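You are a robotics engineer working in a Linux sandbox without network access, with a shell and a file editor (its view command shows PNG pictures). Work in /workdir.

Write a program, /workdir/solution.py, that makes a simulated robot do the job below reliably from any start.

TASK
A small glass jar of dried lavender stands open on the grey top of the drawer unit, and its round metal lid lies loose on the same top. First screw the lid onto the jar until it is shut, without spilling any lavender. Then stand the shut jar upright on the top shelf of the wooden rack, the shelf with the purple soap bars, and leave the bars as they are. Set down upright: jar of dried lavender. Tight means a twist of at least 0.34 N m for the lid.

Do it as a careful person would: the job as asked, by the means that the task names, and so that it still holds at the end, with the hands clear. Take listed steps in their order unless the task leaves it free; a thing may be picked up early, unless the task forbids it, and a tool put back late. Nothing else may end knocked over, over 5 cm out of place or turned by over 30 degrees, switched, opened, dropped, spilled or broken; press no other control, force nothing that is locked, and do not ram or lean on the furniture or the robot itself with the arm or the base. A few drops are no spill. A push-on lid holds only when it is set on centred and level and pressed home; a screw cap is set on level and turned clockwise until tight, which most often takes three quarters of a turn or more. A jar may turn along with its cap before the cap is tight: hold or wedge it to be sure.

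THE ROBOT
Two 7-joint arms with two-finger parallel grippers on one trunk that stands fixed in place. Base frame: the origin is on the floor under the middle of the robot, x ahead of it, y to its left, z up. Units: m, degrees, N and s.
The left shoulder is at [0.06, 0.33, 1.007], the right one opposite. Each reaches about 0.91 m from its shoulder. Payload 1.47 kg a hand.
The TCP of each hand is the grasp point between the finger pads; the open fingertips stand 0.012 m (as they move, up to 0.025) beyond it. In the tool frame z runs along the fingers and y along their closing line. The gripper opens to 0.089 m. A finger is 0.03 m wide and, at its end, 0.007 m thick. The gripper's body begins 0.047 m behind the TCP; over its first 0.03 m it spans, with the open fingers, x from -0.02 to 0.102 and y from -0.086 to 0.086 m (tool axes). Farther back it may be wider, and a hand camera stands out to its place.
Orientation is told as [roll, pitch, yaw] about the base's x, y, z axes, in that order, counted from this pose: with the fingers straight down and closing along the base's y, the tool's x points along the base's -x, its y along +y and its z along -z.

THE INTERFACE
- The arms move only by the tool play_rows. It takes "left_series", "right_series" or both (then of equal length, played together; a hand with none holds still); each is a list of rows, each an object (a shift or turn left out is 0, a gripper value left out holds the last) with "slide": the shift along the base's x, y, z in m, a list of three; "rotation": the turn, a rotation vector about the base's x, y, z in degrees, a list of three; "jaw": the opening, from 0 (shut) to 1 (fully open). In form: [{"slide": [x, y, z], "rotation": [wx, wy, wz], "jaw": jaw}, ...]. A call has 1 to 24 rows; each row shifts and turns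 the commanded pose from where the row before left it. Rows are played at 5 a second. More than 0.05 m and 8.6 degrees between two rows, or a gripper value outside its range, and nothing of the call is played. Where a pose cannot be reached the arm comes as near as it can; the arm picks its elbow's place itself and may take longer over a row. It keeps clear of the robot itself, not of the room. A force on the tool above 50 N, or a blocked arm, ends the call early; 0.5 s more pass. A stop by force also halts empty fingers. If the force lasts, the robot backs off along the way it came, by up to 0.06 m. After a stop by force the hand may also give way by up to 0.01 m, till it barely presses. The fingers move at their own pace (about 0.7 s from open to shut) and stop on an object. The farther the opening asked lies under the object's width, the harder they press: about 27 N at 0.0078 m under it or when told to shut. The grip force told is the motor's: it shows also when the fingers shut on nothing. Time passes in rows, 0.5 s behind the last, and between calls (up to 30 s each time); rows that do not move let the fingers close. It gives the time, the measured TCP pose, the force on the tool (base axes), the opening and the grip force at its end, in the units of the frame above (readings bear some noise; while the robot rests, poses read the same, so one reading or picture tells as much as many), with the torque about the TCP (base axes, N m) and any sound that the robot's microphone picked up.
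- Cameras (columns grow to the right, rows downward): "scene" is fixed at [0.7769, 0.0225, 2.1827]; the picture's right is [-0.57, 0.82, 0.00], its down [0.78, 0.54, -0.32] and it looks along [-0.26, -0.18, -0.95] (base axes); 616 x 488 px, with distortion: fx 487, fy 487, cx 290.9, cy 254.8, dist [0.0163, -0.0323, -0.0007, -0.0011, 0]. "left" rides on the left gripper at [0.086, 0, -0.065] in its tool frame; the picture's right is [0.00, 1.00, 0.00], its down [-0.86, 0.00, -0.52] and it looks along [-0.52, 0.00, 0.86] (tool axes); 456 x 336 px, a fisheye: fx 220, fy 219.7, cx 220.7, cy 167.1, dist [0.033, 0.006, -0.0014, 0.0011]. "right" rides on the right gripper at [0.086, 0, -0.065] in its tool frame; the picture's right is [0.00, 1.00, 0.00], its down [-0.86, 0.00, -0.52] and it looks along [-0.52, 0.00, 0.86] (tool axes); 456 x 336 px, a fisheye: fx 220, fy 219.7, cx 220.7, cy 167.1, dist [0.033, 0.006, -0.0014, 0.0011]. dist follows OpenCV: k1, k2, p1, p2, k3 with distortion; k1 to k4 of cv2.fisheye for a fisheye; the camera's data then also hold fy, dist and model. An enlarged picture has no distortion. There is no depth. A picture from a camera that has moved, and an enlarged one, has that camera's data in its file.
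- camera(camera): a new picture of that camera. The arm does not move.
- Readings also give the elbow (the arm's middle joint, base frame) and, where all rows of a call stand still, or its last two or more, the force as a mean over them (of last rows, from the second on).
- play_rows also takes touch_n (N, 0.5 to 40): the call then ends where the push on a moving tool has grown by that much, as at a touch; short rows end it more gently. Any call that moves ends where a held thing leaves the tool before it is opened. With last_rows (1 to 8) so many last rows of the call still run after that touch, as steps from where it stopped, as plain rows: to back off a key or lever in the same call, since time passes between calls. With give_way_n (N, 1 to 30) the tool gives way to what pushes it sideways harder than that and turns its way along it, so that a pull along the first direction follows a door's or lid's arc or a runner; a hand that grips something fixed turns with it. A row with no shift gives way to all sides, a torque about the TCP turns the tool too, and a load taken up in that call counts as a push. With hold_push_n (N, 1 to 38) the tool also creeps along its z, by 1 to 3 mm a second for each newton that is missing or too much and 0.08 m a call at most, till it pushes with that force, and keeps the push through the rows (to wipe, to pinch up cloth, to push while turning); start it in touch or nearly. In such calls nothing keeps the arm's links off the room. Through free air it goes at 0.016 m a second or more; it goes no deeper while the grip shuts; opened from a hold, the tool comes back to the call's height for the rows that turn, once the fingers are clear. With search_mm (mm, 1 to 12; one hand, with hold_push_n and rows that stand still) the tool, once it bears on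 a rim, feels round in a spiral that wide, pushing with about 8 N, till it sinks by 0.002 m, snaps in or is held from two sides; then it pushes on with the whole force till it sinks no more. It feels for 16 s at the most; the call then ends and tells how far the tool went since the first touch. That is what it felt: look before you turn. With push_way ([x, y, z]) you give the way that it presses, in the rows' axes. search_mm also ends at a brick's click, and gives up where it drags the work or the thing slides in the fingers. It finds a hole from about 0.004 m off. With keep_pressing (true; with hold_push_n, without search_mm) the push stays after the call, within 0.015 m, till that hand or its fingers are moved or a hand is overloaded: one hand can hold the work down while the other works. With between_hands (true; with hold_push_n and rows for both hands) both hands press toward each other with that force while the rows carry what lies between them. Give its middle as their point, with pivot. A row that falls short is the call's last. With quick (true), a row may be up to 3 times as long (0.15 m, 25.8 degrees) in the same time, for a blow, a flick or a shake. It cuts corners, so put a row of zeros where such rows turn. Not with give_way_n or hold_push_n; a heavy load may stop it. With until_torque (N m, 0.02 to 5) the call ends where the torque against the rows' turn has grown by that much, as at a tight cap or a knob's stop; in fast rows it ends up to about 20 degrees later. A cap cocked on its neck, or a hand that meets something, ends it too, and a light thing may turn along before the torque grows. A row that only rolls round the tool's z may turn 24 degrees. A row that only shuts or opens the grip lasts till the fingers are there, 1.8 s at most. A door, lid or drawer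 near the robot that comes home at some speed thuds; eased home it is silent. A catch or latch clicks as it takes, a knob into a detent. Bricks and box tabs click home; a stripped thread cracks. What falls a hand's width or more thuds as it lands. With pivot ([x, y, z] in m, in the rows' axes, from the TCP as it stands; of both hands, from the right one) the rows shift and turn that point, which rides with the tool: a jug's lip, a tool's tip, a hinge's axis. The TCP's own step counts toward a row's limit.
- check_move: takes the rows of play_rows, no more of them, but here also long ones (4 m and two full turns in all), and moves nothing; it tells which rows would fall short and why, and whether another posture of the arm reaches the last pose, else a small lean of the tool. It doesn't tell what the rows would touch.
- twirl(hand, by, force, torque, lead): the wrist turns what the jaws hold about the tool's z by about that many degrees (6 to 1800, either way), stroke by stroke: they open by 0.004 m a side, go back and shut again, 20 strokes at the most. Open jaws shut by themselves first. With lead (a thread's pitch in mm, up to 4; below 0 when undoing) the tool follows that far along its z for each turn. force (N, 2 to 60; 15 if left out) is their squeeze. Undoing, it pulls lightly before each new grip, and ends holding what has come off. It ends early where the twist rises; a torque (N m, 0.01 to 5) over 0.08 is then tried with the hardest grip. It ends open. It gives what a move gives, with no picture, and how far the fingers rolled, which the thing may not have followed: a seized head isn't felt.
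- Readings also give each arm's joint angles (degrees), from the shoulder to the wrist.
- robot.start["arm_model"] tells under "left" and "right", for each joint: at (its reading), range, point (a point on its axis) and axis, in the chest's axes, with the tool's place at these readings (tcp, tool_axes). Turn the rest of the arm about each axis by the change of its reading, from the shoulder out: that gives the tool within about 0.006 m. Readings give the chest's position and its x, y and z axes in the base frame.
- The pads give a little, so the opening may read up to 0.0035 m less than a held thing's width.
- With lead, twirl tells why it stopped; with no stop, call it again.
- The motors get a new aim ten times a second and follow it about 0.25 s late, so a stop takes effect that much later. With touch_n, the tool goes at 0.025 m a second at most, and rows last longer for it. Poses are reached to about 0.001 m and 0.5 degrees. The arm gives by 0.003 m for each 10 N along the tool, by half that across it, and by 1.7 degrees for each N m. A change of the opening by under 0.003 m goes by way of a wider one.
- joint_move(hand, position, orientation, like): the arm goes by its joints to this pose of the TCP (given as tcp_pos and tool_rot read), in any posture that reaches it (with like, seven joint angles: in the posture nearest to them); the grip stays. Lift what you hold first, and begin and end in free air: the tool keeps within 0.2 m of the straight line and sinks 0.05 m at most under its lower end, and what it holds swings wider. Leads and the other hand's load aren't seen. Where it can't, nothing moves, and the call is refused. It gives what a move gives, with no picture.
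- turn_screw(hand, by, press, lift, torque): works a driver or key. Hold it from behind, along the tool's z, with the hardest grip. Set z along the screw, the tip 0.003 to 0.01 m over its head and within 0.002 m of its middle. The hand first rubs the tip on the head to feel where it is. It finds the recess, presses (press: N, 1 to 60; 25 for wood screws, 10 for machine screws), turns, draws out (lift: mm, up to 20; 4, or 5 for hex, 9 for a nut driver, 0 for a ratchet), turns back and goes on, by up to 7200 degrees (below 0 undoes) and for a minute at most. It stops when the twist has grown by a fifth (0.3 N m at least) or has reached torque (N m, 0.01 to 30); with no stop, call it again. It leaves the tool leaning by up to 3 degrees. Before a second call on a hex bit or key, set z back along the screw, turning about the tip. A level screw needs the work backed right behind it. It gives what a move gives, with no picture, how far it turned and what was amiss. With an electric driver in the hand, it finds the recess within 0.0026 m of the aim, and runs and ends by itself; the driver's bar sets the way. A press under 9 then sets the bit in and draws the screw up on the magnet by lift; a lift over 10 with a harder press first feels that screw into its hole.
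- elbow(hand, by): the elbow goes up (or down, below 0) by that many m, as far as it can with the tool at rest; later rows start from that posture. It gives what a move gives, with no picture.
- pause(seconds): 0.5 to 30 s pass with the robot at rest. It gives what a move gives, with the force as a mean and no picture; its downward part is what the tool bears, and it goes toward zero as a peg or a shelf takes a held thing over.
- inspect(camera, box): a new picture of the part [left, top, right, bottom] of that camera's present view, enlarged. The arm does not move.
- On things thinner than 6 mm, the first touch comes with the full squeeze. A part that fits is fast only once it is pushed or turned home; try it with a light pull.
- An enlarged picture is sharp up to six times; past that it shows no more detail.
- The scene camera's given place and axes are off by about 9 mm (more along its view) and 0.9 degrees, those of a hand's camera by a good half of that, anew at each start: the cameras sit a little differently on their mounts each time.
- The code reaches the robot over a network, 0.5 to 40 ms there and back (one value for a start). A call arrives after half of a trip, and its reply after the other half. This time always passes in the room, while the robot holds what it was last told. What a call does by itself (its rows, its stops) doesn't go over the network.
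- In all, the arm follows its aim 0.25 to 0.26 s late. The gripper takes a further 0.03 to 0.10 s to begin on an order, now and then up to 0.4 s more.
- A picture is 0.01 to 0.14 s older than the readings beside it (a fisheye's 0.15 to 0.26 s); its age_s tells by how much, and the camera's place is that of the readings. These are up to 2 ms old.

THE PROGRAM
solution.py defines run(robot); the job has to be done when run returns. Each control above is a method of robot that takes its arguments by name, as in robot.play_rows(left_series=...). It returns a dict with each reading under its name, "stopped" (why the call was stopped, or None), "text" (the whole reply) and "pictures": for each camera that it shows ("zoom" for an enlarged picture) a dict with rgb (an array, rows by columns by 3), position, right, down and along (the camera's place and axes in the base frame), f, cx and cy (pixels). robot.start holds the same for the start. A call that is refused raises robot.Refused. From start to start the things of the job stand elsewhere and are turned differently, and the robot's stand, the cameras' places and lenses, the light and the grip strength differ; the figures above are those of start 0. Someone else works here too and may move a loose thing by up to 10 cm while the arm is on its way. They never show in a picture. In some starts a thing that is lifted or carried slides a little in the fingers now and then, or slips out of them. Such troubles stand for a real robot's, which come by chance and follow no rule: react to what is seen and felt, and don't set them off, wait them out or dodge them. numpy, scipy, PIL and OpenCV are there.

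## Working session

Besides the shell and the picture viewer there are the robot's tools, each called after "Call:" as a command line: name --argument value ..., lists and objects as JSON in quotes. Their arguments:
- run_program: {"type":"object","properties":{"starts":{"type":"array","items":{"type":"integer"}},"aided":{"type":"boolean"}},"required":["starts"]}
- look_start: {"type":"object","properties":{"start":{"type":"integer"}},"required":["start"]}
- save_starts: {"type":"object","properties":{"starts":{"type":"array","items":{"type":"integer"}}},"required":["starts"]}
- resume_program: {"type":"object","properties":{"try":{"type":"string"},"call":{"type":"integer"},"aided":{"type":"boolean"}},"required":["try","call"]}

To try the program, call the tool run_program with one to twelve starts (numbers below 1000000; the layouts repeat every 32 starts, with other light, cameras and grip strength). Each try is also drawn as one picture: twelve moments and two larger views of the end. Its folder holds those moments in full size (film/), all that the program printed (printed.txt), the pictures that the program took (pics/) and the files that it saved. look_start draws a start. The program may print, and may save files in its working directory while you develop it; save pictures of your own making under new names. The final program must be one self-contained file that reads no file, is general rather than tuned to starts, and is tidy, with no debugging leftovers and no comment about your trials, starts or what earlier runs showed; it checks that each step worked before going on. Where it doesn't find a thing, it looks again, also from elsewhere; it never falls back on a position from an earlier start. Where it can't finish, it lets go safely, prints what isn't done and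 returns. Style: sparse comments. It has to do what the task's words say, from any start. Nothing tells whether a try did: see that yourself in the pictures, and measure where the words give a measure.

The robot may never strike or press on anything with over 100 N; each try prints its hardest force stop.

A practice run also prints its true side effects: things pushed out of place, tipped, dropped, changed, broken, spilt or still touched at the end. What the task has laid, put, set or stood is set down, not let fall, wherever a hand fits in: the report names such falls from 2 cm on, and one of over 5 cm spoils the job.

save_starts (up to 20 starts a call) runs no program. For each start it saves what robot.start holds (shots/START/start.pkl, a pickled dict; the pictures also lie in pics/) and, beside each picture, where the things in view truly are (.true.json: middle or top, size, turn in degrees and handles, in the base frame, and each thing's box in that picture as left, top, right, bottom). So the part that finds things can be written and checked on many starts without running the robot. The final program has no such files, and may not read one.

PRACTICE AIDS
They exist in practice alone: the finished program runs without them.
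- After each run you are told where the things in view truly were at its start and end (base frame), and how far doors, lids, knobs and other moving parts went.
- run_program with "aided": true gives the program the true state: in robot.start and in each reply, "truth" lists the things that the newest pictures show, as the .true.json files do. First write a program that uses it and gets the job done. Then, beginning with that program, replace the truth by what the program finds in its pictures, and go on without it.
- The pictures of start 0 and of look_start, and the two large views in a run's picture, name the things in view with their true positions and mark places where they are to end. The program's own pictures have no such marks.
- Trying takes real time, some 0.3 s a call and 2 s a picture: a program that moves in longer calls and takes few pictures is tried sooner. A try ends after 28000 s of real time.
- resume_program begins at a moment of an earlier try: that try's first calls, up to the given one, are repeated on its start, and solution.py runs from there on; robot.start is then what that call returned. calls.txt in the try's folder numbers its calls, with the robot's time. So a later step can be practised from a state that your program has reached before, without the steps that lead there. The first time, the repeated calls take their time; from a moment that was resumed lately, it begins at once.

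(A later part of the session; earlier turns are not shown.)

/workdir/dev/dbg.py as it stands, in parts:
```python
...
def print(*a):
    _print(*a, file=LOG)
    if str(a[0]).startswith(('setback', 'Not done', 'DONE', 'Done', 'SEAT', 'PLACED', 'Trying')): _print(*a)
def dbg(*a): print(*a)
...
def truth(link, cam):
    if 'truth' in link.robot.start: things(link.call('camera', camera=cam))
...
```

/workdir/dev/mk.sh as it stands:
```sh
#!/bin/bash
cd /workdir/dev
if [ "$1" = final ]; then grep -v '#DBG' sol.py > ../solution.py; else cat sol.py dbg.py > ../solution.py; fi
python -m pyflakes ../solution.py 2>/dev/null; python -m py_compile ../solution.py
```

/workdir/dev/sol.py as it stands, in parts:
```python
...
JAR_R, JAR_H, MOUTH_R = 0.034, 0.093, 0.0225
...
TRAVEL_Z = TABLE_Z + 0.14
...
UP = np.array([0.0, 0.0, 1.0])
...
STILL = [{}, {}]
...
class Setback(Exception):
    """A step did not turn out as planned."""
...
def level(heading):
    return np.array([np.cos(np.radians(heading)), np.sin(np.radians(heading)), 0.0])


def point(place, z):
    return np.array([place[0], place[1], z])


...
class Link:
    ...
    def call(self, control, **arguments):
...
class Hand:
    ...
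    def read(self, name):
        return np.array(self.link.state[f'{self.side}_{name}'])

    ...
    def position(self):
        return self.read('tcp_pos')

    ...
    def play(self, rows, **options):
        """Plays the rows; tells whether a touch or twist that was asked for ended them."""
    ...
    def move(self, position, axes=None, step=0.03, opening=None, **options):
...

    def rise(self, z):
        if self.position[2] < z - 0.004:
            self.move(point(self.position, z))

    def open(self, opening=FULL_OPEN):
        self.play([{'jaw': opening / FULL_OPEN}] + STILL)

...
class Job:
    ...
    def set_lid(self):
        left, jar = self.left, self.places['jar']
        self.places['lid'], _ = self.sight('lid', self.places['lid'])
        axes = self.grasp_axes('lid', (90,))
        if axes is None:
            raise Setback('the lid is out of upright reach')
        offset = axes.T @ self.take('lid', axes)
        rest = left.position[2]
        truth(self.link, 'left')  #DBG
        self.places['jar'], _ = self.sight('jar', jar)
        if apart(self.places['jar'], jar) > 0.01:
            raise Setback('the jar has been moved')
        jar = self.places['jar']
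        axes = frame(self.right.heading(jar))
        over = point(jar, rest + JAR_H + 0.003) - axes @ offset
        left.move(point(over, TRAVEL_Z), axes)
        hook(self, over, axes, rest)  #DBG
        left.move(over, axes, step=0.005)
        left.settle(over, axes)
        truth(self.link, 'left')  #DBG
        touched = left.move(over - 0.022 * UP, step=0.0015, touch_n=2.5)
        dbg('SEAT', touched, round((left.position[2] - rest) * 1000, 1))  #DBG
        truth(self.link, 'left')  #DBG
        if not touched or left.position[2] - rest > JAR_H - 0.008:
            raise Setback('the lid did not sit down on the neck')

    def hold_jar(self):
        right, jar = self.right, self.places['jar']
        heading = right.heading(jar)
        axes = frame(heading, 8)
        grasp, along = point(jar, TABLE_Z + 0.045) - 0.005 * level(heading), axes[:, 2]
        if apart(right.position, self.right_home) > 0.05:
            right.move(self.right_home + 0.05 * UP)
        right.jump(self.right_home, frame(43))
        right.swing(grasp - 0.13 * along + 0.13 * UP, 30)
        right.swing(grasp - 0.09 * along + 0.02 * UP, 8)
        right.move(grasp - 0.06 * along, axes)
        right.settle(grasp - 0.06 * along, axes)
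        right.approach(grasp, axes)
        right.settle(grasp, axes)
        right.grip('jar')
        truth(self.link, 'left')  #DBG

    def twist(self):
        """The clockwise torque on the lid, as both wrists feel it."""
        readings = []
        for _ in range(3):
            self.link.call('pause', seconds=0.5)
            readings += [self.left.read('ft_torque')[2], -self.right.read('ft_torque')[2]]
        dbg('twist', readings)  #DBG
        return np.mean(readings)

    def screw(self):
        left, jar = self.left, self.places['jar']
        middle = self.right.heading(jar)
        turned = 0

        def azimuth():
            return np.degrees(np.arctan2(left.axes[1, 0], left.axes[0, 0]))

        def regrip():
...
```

```bash
cd /workdir/dev; python - <<'EOF'
s=open('sol.py').read()
a=s.index("        left.move(point(over, TRAVEL_Z), axes)\n"); b=s.index("    def hold_jar")
s=s[:a]+'''        left.move(point(over, TRAVEL_Z), axes)
        for above in (0.008, 0.003, 0):
            left.move(over + above * UP, axes)
        self.seat(rest + JAR_H)
        self.places['jar'] = (left.position + axes @ offset)[:2]
        truth(self.link, 'left')  #DBG

    def seat(self, rim_z):
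        """Feels the lid over the neck; it is on when the jar's weight hangs from it."""
        left = self.left
        for attempt in range(6):
            left.lower(rim_z - 0.02)
            dbg('SEAT', attempt, round((left.position[2] - rim_z) * 1000, 1))  #DBG
            if left.position[2] > rim_z - 0.005:
                left.play(STILL * 2, hold_push_n=2.5)
                about_x, about_y, _ = self.torques()[0]
                toward = level(np.degrees(np.arctan2(about_x, -about_y)))
                dbg('toward', toward, about_x, about_y)  #DBG
                left.play([{'slide': (0.0003 * toward).tolist()}] * 10 + STILL, hold_push_n=2.5)
                left.move(left.position + 0.002 * UP)
                left.lower(rim_z - 0.02)
                dbg('SEAT slid', round((left.position[2] - rim_z) * 1000, 1))  #DBG
            left.move(left.position + 0.005 * UP, step=0.002)
            if left.load() > 0.9:
                left.lower(rim_z - 0.02)
                return
        raise Setback('the lid did not sit down on the neck')

    def torques(self):
        """The mean torque on each hand."""
        readings = []
        for _ in range(4):
            self.link.call('pause', seconds=0.5)
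            readings.append([self.left.read('ft_torque'), self.right.read('ft_torque')])
        return np.mean(readings, axis=0)

'''+s[b:]
a=s.index("    def twist(self):"); b=s.index("    def screw(self):")
s=s[:a]+'''    def twist(self):
        """The clockwise torque on the lid, as both wrists feel it."""
        turning, holding = self.torques()
        dbg('twist', turning, holding)  #DBG
        return (turning[2] - holding[2]) / 2

'''+s[b:]
s=s.replace('''    def rise(self, z):''','''    def lower(self, lowest, force=2):
        if not self.move(point(self.position, lowest), step=0.002, touch_n=force):
            raise Setback(f'the {self.side} hand felt nothing to set its load on')

    def load(self):
        self.link.call('pause', seconds=0.6)
        return -self.read('mean force')[2]

    def rise(self, z):''')
open('sol.py','w').write(s)
EOF
./mk.sh
```

```text
(no output)
```

Call:
run_program --starts '[9]' --aided true

```text
start 9: the program ran to its end; ended at 193 s after 152 calls; force stops 0; side effects: lavender jar/cap is still touched; picture: runs/018_start9/film.png
truly, at the start (base frame, m): jar of lavender middle [0.451, 0.181, 0.946], turned 88.0 degrees; top shelf of the curing rack top [0.69, -0.325, 1.25], turned -90.0 degrees; lavender soap bar middle [0.502, -0.36, 1.281], turned -95.0 degrees; lavender soap bar middle [0.573, -0.361, 1.281], turned -90.0 degrees; charcoal swirl soap bar middle [0.506, -0.358, 1.031], turned -91.0 degrees; charcoal swirl soap bar middle [0.5, -0.247, 1.031], turned -92.0 degrees; charcoal swirl soap bar middle [0.58, -0.36, 1.031], turned -85.0 degrees; charcoal swirl soap bar middle [0.572, -0.247, 1.031], turned -84.0 degrees; lavender soap bar middle [0.647, -0.254, 1.281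], turned -95.0 degrees; round charcoal soap middle [0.49, 0.336, 0.912], turned -20.0 degrees; round charcoal soap middle [0.49, 0.42, 0.912], turned -90.0 degrees; charcoal swirl soap bar middle [0.649, -0.254, 1.031], turned -87.0 degrees; round charcoal soap middle [0.57, 0.328, 0.912], turned 120.0 degrees; lavender soap bar middle [0.73, -0.36, 1.281], turned -90.0 degrees; round charcoal soap middle [0.57, 0.412, 0.912], turned 50.0 degrees; lavender soap bar middle [0.726, -0.253, 1.281], turned -93.0 degrees
truly, at the end (base frame, m): jar of lavender middle [0.561, -0.237, 1.297], turned 50.0 degrees; top shelf of the curing rack top [0.69, -0.325, 1.25], turned -90.0 degrees; lid middle [0.561, -0.237, 1.339], turned 34.0 degrees; lavender soap bar middle [0.647, -0.254, 1.281], turned -95.0 degrees; lavender soap bar middle [0.573, -0.361, 1.281], turned -90.0 degrees; lavender soap bar middle [0.502, -0.36, 1.281], turned -95.0 degrees; lavender soap bar middle [0.726, -0.253, 1.281], turned -93.0 degrees; lavender soap bar middle [0.73, -0.36, 1.281], turned -90.0 degrees; lavender soap bar middle [0.795, -0.25, 1.281], turned -88.0 degrees; lavender soap bar middle [0.81, -0.36, 1.28], turned -90.0 degrees; round charcoal soap middle [0.49, 0.336, 0.912], turned -20.0 degrees; charcoal swirl soap bar middle [0.572, -0.247, 1.031], turned -84.0 degrees; round charcoal soap middle [0.49, 0.42, 0.912], turned -90.0 degrees; charcoal swirl soap bar middle [0.5, -0.247, 1.031], turned -92.0 degrees; charcoal swirl soap bar middle [0.649, -0.254, 1.031], turned -87.0 degrees; charcoal swirl soap bar middle [0.58, -0.36, 1.031], turned -85.0 degrees
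truly, parts that move: top base unit drawer slides from 0 (shut) to 475 (open) mm: 0 at the start, 0 to 0 on the way, 0 at the end; second base unit drawer slides from 0 (shut) to 475 (open) mm: 0 at the start, 0 to 0 on the way, 0 at the end
SEAT 0 -1.5
SEAT slid -9.9
Not done: the jar slipped from the right hand.
```

```bash
cd /workdir; awk '/^SEAT/{c=1} c' runs/018_start9/log.txt | cut -c1-160
```

```text
SEAT 0 -1.5
50 p l 56.8 [0.4519, 0.1819, 1.0114] [0.2, -0.1, -127.6] [  9 -12  10 122   2  70  71] w 0.0569 21.3 [-0.36, -0.1, 0.05] [0.02, 0.03, -0.02]
toward [-1. -0.  0.] -4.336808689942018e-19 0.015
55 p l 63.8 [0.4499, 0.1817, 1.0069] [0.2, 0.1, -127.6] [  9 -12  11 123   2  69  71] w 0.0569 20.9 [0.59, -0.12, 3.6] [0.12, 0.07, 0.0]
56 p l 64.9 [0.4498, 0.1817, 1.0069] [0.1, 0.0, -127.6] [  9 -12  10 123   2  69  71] w 0.0569 21.1 [-0.17, 0.24, 0.63] [0.07, 0.01, 0.0]
57 p l 65.9 [0.4498, 0.1817, 1.0069] [0.2, 0.0, -127.6] [  9 -12  10 123   2  69  71] w 0.0569 21.1 [0.2, 0.1, 0.7] [0.11, 0.01, 0.0]
   > stopped in row 3 (left hand): the force on the tool changed by as much as was asked; the commanded pose now lies on the row's line, as far along as the too
SEAT slid -9.9
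58 p l 67.4 [0.4489, 0.1817, 1.0111] [0.2, -0.1, -127.6] [  9 -12  10 122   2  69  71] w 0.0569 21.0 [-0.01, -0.06, -1.89] [-0.03, 0.0, 0.01]
60 p l 69.9 [0.4496, 0.1813, 1.0068] [0.2, -0.1, -127.6] [  9 -12  10 123   2  69  71] w 0.0569 20.5 [-0.5, 0.1, 0.1] [0.03, 0.01, 0.02]
   > stopped in row 4 (left hand): the force on the tool changed by as much as was asked; the commanded pose now lies on the row's line, as far along as the too
      T jar [0.45, 0.182, 0.947] yaw 88.0 tilt 0 [0.9, 0.993]
      T lid [0.45, 0.182, 0.992] yaw -25.0 tilt 0 [0.984, 1.0]
62 p r 72.6 [0.3299, -0.0772, 1.1999] [0.0, 0.0, 0.0] [  66  -16  -18   94   -5  102 -132] w 0.089 0.1 [-0.06, 0.32, -0.36] [0.01, 0.04, -0.01]
63 j r 75.9 [0.3303, -0.0774, 1.1499] [0.0, 0.0, -137.1] [ 43 -19   0 106   0  93   0] w 0.089 0.0 [0.6, 0.1, -0.3] [0.0, 0.01, -0.01]
64 j r 77.0 [0.3413, -0.0487, 1.139] [0.0, 11.9, -134.9] [ 44 -24   1 116   0  77   0] w 0.089 0.0 [0.0, 0.4, 0.2] [-0.02, 0.0, -0.01]
65 j r 78.0 [0.3507, -0.019, 1.1269] [-0.2, 23.7, -133.3] [ 45 -28   2 126   1  59  -1] w 0.089 0.0 [0.9, -0.4, 0.6] [-0.04, 0.0, -0.02]
66 j r 79.2 [0.3594, 0.0117, 1.1163] [-0.1, 35.9, -131.1] [ 48 -30   1 136   1  39  -1] w 0.089 0.0 [0.7, 0.0, -0.5] [0.01, 0.01, 0.06]
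67 j r 80.3 [0.3639, 0.0428, 1.1046] [-0.2, 47.9, -129.2] [ 49 -29   1 144   2  17  -2] w 0.089 0.0 [0.0, 0.7, 0.1] [-0.03, 0.0, 0.01]
68 j r 81.5 [0.3691, 0.075, 1.0936] [0.5, 59.9, -126.9] [ 52 -22   1 149   4  -7  -3] w 0.089 0.1 [0.7, 0.4, -0.2] [0.0, -0.01, 0.0]
69 j r 82.9 [0.381, 0.0911, 1.0353] [-0.2, 70.9, -127.7] [ 56  -4  -3 154   1 -41  -1] w 0.089 0.1 [0.2, -0.4, -0.1] [-0.02, 0.01, -0.02]
70 j r 84.3 [0.3926, 0.1065, 0.9777] [-0.2, 82.0, -127.3] [ 51  22   1 148   0 -72   0] w 0.089 0.2 [0.3, 0.0, -0.6] [0.01, 0.03, 0.05]
71 p r 85.6 [0.4124, 0.1316, 0.9528] [-0.2, 82.0, -127.8] [ 52  30   2 140   0 -72  -1] w 0.089 0.1 [0.21, 0.02, -0.27] [0.03, -0.04, 0.01]
72 p r 86.8 [0.4099, 0.1297, 0.9536] [-0.2, 82.0, -127.3] [ 51  29   1 141   0 -72  -1] w 0.089 0.1 [0.16, 0.03, 0.1] [0.0, -0.02, -0.01]
73 p r 87.9 [0.4107, 0.1305, 0.9529] [-0.2, 82.0, -127.8] [ 52  30   2 141   1 -72  -1] w 0.089 0.1 [-0.18, -0.13, 0.22] [0.0, 0.01, 0.02]
74 p r 89.0 [0.4108, 0.1303, 0.9538] [-0.2, 82.0, -127.2] [ 51  29   2 141   0 -72  -1] w 0.089 0.0 [-0.21, 0.0, -0.1] [-0.02, 0.0, 0.0]
75 p r 92.3 [0.4447, 0.1755, 0.9465] [-0.2, 82.0, -127.3] [ 51  36   2 129   0 -66  -1] w 0.089 0.1 [0.19, -0.12, -0.04] [-0.02, 0.01, 0.0]
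76 p r 93.4 [0.4478, 0.1774, 0.9442] [-0.2, 82.0, -127.8] [ 51  36   2 128   0 -66  -1] w 0.089 0.2 [-0.17, -0.01, 0.18] [-0.01, -0.02, 0.01]
77 p r 94.5 [0.4464, 0.1779, 0.9456] [-0.2, 82.0, -127.3] [ 51  36   2 128   0 -66  -1] w 0.089 0.1 [-0.25, 0.05, 0.26] [0.04, 0.03, 0.0]
78 p r 95.6 [0.4465, 0.1777, 0.9444] [-0.2, 82.0, -127.3] [ 51  36   2 128   0 -66  -1] w 0.089 0.0 [0.0, -0.21, -0.34] [0.03, -0.02, -0.04]
79 p r 97.2 [0.4466, 0.1775, 0.9444] [0.2, 82.0, -127.4] [ 51  36   2 128   1 -66  -1] w 0.0672 21.5 [0.15, -0.25, -0.03] [0.03, 0.03, 0.04]
      T jar [0.45, 0.182, 0.947] yaw 89.0 tilt 0 [0.9, 0.993]
      T lid [0.45, 0.182, 0.992] yaw -25.0 tilt 0 [0.984, 1.0]
81 p l 99.5 [0.4495, 0.1817, 1.0063] [0.1, 0.0, -172.3] [ 13 -12   7 123   2  69  27] w 0.0569 21.0 [-1.7, 1.5, 4.6] [0.04, 0.07, 0.03]
turned 44.70000000000002 False
82 p l 101.2 [0.4492, 0.1818, 1.0063] [0.0, -0.1, -172.2] [ 13 -12   7 123   2  69  27] w 0.0698 0.0 [-0.14, 0.08, 0.01] [0.0, -0.01, 0.01]
83 p l 104.5 [0.4497, 0.1818, 1.0013] [0.1, -0.1, -77.5] [  4 -12  15 123   3  68 120] w 0.0698 0.0 [-0.42, -0.05, -0.16] [-0.01, -0.02, -0.02]
84 p l 105.6 [0.4496, 0.1818, 1.0034] [0.1, -0.1, -77.5] [  4 -12  15 123   3  68 120] w 0.0698 0.1 [0.05, 0.1, -0.14] [0.02, 0.05, 0.03]
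85 p l 106.8 [0.4502, 0.1813, 1.0032] [0.1, -0.1, -77.0] [  4 -12  15 123   3  68 121] w 0.0698 0.1 [-0.23, -0.26, -0.15] [0.01, 0.0, -0.02]
86 p l 107.9 [0.45, 0.1817, 1.0024] [-0.1, 0.1, -77.5] [  4 -12  15 123   3  68 121] w 0.0698 0.0 [0.04, 0.18, -0.03] [0.02, -0.02, 0.01]
87 p l 109.7 [0.4499, 0.1817, 1.0025] [-0.1, 0.2, -77.5] [  4 -12  15 123   3  68 121] w 0.0577 21.0 [0.13, -0.15, -0.07] [-0.01, 0.03, 0.03]
88 p l 114.0 [0.4492, 0.1816, 1.0014] [-0.1, 0.3, -172.5] [ 12 -12   8 124   2  68  27] w 0.0577 20.0 [-0.1, -0.9, 3.4] [0.01, -0.04, 0.07]
turned 139.70000000000005 False
89 p l 115.3 [0.4496, 0.1818, 1.0005] [-0.1, 0.3, -172.5] [ 12 -12   8 124   2  68  27] w 0.0704 0.1 [-0.39, 0.14, 0.72] [-0.01, 0.02, 0.0]
90 p l 118.6 [0.4495, 0.1817, 1.0026] [0.0, -0.1, -77.2] [  4 -12  16 123   4  68 121] w 0.0704 0.1 [0.16, -0.1, 0.02] [0.02, -0.01, 0.01]
91 p l 119.7 [0.4495, 0.1817, 1.0025] [0.0, -0.1, -77.2] [  4 -12  16 123   4  68 121] w 0.0704 0.1 [-0.24, 0.06, 0.12] [0.02, 0.02, -0.01]
92 p l 120.8 [0.4496, 0.1817, 1.0038] [0.0, -0.1, -77.2] [  4 -12  16 123   4  68 121] w 0.0704 0.1 [-0.28, -0.02, 0.25] [0.0, 0.01, -0.02]
93 p l 122.0 [0.4503, 0.181, 1.0021] [-0.2, 0.1, -77.5] [  4 -11  16 123   3  68 120] w 0.0704 0.0 [-0.05, -0.52, 0.08] [-0.01, -0.02, 0.0]
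94 p l 123.3 [0.45, 0.1809, 1.0022] [-0.3, 0.1, -77.5] [  4 -11  16 123   3  69 120] w 0.0577 20.3 [-0.22, -0.26, 0.2] [0.0, 0.02, 0.0]
95 p l 127.6 [0.4494, 0.1812, 1.0014] [-0.3, 0.2, -172.5] [ 12 -11   9 123   2  68  27] w 0.0577 20.4 [-1.9, 1.4, 3.1] [0.05, 0.02, 0.05]
turned 234.70000000000005 False
96 p l 129.8 [0.4486, 0.1817, 1.0014] [-0.2, 0.2, -172.5] [ 12 -12   9 124   2  68  27] w 0.0694 0.0 [-0.11, 0.11, -0.01] [-0.01, 0.04, 0.0]
97 p l 133.1 [0.4517, 0.1811, 1.0011] [0.2, -0.1, -77.4] [  3 -12  17 123   4  68 120] w 0.0694 0.0 [-0.08, 0.08, 0.02] [-0.02, -0.01, 0.01]
98 p l 134.2 [0.4494, 0.1811, 1.0037] [0.2, -0.1, -77.4] [  3 -12  17 123   4  68 120] w 0.0694 0.0 [0.0, 0.04, -0.05] [0.01, -0.02, 0.0]
99 p l 135.3 [0.45, 0.182, 1.0028] [-0.5, 0.1, -77.4] [  3 -11  16 122   4  69 120] w 0.0694 0.1 [0.09, -0.12, -0.24] [-0.02, -0.01, 0.02]
100 p l 136.5 [0.4494, 0.1812, 1.0028] [0.2, -0.1, -76.9] [  3 -12  17 123   4  68 121] w 0.0694 0.0 [-0.57, 0.23, 0.21] [-0.01, 0.01, 0.03]
101 p l 137.8 [0.4497, 0.1813, 1.003] [0.3, -0.1, -76.9] [  3 -12  17 123   4  68 121] w 0.0568 20.8 [0.2, 0.31, -0.05] [0.02, -0.04, 0.0]
102 p l 139.1 [0.4498, 0.181, 1.0028] [0.3, -0.1, -91.5] [  4 -12  15 123   3  68 107] w 0.0571 20.2 [-0.2, 0.5, 0.9] [-0.1, 0.09, -0.25]
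   > stopped in row 5 (left hand): the torque grew by the amount asked; the commanded pose is now the measured one
turned 249.3 True
103 p l 140.4 [0.4498, 0.1809, 1.0028] [0.3, -0.1, -91.2] [  4 -12  15 123   3  68 107] w 0.0707 0.1 [0.0, 0.05, -0.01] [0.01, 0.01, -0.03]
104 p l 141.8 [0.4499, 0.181, 1.0027] [0.3, -0.1, -77.5] [  3 -12  17 123   4  68 120] w 0.0707 0.1 [0.06, 0.13, 0.05] [-0.02, -0.01, -0.01]
105 p l 142.9 [0.4491, 0.1818, 1.0026] [-0.4, 0.1, -77.0] [  3 -12  17 123   4  69 121] w 0.0707 0.0 [-0.06, -0.12, 0.15] [0.01, 0.03, 0.03]
106 p l 144.0 [0.4498, 0.182, 1.0041] [0.1, -0.1, -77.4] [  3 -12  17 123   4  68 120] w 0.0707 0.1 [0.24, 0.17, 0.26] [0.01, 0.0, 0.01]
107 p l 145.1 [0.4501, 0.1821, 1.0028] [0.1, 0.0, -77.4] [  3 -12  17 123   4  68 120] w 0.0701 0.0 [0.07, -0.35, 0.19] [0.05, -0.02, 0.01]
108 p l 146.6 [0.45, 0.1821, 1.0029] [0.0, 0.0, -77.4] [  3 -12  17 123   4  68 120] w 0.0578 20.7 [-0.15, -0.11, 0.3] [-0.01, 0.03, 0.0]
109 p l 147.5 [0.4503, 0.182, 1.0029] [0.0, -0.1, -79.8] [  3 -12  16 123   4  68 118] w 0.0578 21.0 [-0.8, -0.2, 0.3] [0.02, 0.02, 0.34]
twist [ 0.0075 -0.0125  0.27  ] [ 0.0025  0.01   -0.2725]
114 p l 152.5 [0.4503, 0.182, 1.0029] [0.0, 0.0, -82.5] [  3 -12  16 123   4  68 115] w 0.0578 20.5 [-1.1, 0.1, -0.2] [0.03, 0.02, 0.35]
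twist [0.0025 0.0075 0.295 ] [-0.      0.0675 -0.29  ]
119 p l 157.4 [0.4502, 0.182, 1.0029] [0.0, -0.1, -85.7] [  4 -12  16 123   4  68 112] w 0.0578 20.9 [0.1, -0.2, -0.1] [0.05, -0.09, 0.44]
twist [-0.0125  0.005   0.4075] [ 0.01    0.0225 -0.41  ]
124 p l 162.4 [0.4503, 0.182, 1.0028] [0.0, -0.1, -88.5] [  4 -12  16 123   3  68 109] w 0.0578 21.0 [-0.3, -0.5, 0.6] [0.06, 0.08, 0.45]
twist [-0.0275 -0.0025  0.475 ] [ 0.03   -0.0125 -0.465 ]
129 p l 167.3 [0.4506, 0.1818, 1.0028] [0.0, 0.0, -91.3] [  4 -12  16 123   3  68 107] w 0.0578 20.2 [-0.8, 0.1, 0.5] [0.04, 0.04, 0.54]
twist [0.0025 0.015  0.5625] [ 0.0225  0.045  -0.57  ]
      T jar [0.451, 0.181, 0.947] yaw 87.0 tilt 0 [0.9, 0.993]
      T lid [0.451, 0.181, 0.989] yaw 71.0 tilt 0 [0.982, 0.997]
135 p l 172.7 [0.4506, 0.1818, 1.0028] [0.0, 0.0, -92.3] [  4 -12  15 123   3  68 106] w 0.0751 0.0 [-0.44, 0.01, -0.01] [0.03, 0.02, -0.01]
136 p l 174.2 [0.4495, 0.1813, 1.0811] [0.0, 0.0, -92.3] [  4 -12  15 111   3  81 106] w 0.0751 0.1 [-0.26, -0.2, 0.1] [0.01, 0.0, -0.01]
137 p l 177.3 [0.3701, 0.329, 1.1977] [0.0, 0.3, -179.9] [ 12 -27  -8 104  -4 103   5] w 0.0751 0.0 [-0.16, 0.58, 0.17] [0.0, -0.03, 0.0]
spot [ 0.562 -0.239]
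139 p r 178.9 [0.4467, 0.1776, 0.9444] [-0.3, 82.0, -128.3] [ 52  36   2 128   1 -66  -2] w 0.0885 0.1 [-0.06, 0.04, 0.01] [0.0, -0.03, -0.01]
140 p r 180.8 [0.4494, 0.1814, 0.9681] [-0.1, 55.2, -127.2] [ 50  16   3 128   1 -18  -2] w 0.0885 0.0 [0.05, 0.08, 0.11] [0.0, 0.01, 0.0]
141 p r 182.3 [0.4495, 0.1815, 0.9681] [-0.1, 55.2, -127.2] [ 50  16   3 128   1 -18  -2] w 0.0671 21.1 [0.21, -0.01, -0.15] [-0.02, 0.01, 0.0]
      T jar [0.45, 0.182, 0.946] yaw 88.0 tilt 0 [0.9, 0.993]
      T lid [0.45, 0.182, 0.989] yaw 73.0 tilt 0 [0.982, 0.997]
143 p r 184.5 [0.4507, 0.1811, 1.0072] [-0.1, 55.2, -127.3] [ 50  11   3 126   1 -12  -2] w 0.0566 20.7 [-0.18, 0.11, -1.51] [0.0, -0.02, 0.0]
144 j r 185.4 [0.4497, 0.1817, 1.0679] [-0.2, 55.2, -127.3] [ 52   5   2 122   1  -3  -1] w 0.0566 20.7 [-0.9, -0.3, -1.2] [0.01, 0.01, 0.0]
145 j r 186.3 [0.4552, 0.1388, 1.1375] [-0.1, 55.2, -130.0] [ 50  -5   0 122   1   8  -1] w 0.0566 20.5 [0.6, -0.6, -1.5] [-0.01, 0.03, 0.04]
146 j r 187.3 [0.4558, 0.0986, 1.2073] [-0.1, 55.0, -132.8] [ 48 -13  -1 118   0  19   0] w 0.0566 21.1 [0.7, 0.2, -1.8] [-0.02, 0.01, -0.03]
147 j r 188.2 [0.454, 0.0596, 1.2773] [-0.1, 55.0, -135.1] [ 46 -18  -2 112   0  31   0] w 0.0566 21.2 [-0.3, 0.3, -1.8] [0.03, -0.02, 0.0]
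148 j r 189.2 [0.4503, 0.0206, 1.3485] [-0.1, 55.1, -138.0] [ 44 -20  -2 101  -1  43   0] w 0.0566 20.6 [-0.8, 0.4, -1.5] [-0.03, 0.01, -0.02]
149 j r 190.9 [0.504, -0.058, 1.348] [0.1, 55.0, -148.4] [ 31 -20   1 102   0  44   0] w 0.0566 21.5 [0.5, -0.5, -1.4] [-0.01, 0.01, 0.01]
150 j r 191.8 [0.5403, -0.1443, 1.3502] [-0.8, 55.2, -159.8] [ 20 -21   0 102   0  44   0] w 0.0566 20.3 [-0.4, 2.9, 1.2] [0.21, 0.09, -0.01]
151 j r 192.7 [0.5603, -0.2369, 1.3522] [-0.5, 55.3, -170.2] [ 11 -22   0 103   0  44   1] w 0.0566 21.0 [-0.6, 1.5, 3.2] [-0.01, 0.05, -0.02]
      T jar [0.561, -0.237, 1.297] yaw 50.0 tilt 0 [1.25, 1.343]
      T lid [0.561, -0.237, 1.339] yaw 34.0 tilt 0 [1.332, 1.347]
Not done: the jar slipped from the right hand.
```

```bash
cd /workdir; sed -n 138,144p runs/018_start9/calls.txt; cat > solution.py <<'EOF'
def run(robot):
    def show(r):
        t=robot.camera(camera='right')['truth']
        print(r['right_tcp_pos'],r['right_grip_width'],r['right_grip_force'],r.get('right_mean force'),r['stopped'],[(x['centre'],x['tilt']) for x in t if x['name'].startswith('jar')])
    for k in range(8):
        show(robot.play_rows(right_series=[{'slide':[0,0,0.005]},{},{}]))
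    robot.camera(camera='left')
EOF
```

```text
138 177.4 s camera
139 178.9 s play_rows
140 180.8 s play_rows
141 182.3 s play_rows
142 182.3 s camera
143 184.5 s play_rows
144 185.4 s joint_move
```

Call:
resume_program --try "018_start9" --call 141 --aided true

```text
start 9: the program ran to its end; ended at 192 s after 17 calls; force stops 0; side effects: lavender jar is still touched; lavender jar/cap is still touched; picture: runs/019_start9/film.png
truly, at the start (base frame, m): jar of lavender middle [0.451, 0.181, 0.946], turned 88.0 degrees; top shelf of the curing rack top [0.69, -0.325, 1.25], turned -90.0 degrees; lavender soap bar middle [0.502, -0.36, 1.281], turned -95.0 degrees; lavender soap bar middle [0.573, -0.361, 1.281], turned -90.0 degrees; charcoal swirl soap bar middle [0.506, -0.358, 1.031], turned -91.0 degrees; charcoal swirl soap bar middle [0.5, -0.247, 1.031], turned -92.0 degrees; charcoal swirl soap bar middle [0.58, -0.36, 1.031], turned -85.0 degrees; charcoal swirl soap bar middle [0.572, -0.247, 1.031], turned -84.0 degrees; lavender soap bar middle [0.647, -0.254, 1.281], turned -95.0 degrees; round charcoal soap middle [0.49, 0.336, 0.912], turned -20.0 degrees; round charcoal soap middle [0.49, 0.42, 0.912], turned -90.0 degrees; charcoal swirl soap bar middle [0.649, -0.254, 1.031], turned -87.0 degrees; round charcoal soap middle [0.57, 0.328, 0.912], turned 120.0 degrees; lavender soap bar middle [0.73, -0.36, 1.281], turned -90.0 degrees; round charcoal soap middle [0.57, 0.412, 0.912], turned 50.0 degrees; lavender soap bar middle [0.726, -0.253, 1.281], turned -93.0 degrees
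truly, at the end (base frame, m): jar of lavender middle [0.449, 0.181, 0.963], turned 87.0 degrees; top shelf of the curing rack top [0.69, -0.325, 1.25], turned -90.0 degrees; lid middle [0.45, 0.181, 1.006], turned 71.0 degrees; round charcoal soap middle [0.49, 0.336, 0.912], turned -20.0 degrees; round charcoal soap middle [0.57, 0.328, 0.912], turned 120.0 degrees; pen middle [0.47, -0.03, 0.905], turned -20.0 degrees; round charcoal soap middle [0.49, 0.42, 0.912], turned -90.0 degrees; round charcoal soap middle [0.57, 0.412, 0.912], turned 50.0 degrees; rubber stamp middle [0.62, -0.04, 0.939], turned -90.0 degrees; pad of batch records middle [0.71, 0.33, 0.904], turned -90.0 degrees; ladle middle [0.51, 0.57, 0.944], turned 0.0 degrees; charcoal swirl soap bar middle [0.5, -0.247, 1.031], turned -92.0 degrees; ink pad middle [0.87, 0.03, 0.908], turned -90.0 degrees; charcoal swirl soap bar middle [0.572, -0.247, 1.031], turned -84.0 degrees
truly, parts that move: top base unit drawer slides from 0 (shut) to 475 (open) mm: 0 at the start, 0 to 0 on the way, 0 at the end; second base unit drawer slides from 0 (shut) to 475 (open) mm: 0 at the start, 0 to 0 on the way, 0 at the end
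[0.4494, 0.1814, 0.9725] 0.0671 20.7 [-0.26, 0.36, -1.7] None [([0.45, 0.182, 0.951], 0)]
[0.4495, 0.1815, 0.9781] 0.0671 21.2 [0.08, -0.02, -1.59] None [([0.45, 0.182, 0.957], 0)]
[0.4501, 0.1823, 0.9826] 0.0671 20.5 [0.02, -0.07, -1.66] None [([0.45, 0.183, 0.961], 0)]
[0.45, 0.1826, 0.9911] 0.0571 20.1 [0.05, -0.02, 2.51] None [([0.45, 0.182, 0.946], 0)]
[0.4494, 0.1818, 0.9913] 0.0571 21.2 [0.0, 0.0, -0.73] None [([0.449, 0.181, 0.947], 0)]
[0.4504, 0.1818, 0.9981] 0.0571 20.7 [0.17, 0.43, -1.53] None [([0.449, 0.181, 0.954], 0)]
[0.4503, 0.182, 1.0028] 0.0571 20.4 [-0.09, 0.17, -1.7] None [([0.449, 0.181, 0.958], 0)]
[0.45, 0.1817, 1.0077] 0.0571 20.5 [-0.08, -0.17, -1.78] None [([0.449, 0.181, 0.963], 0)]
```

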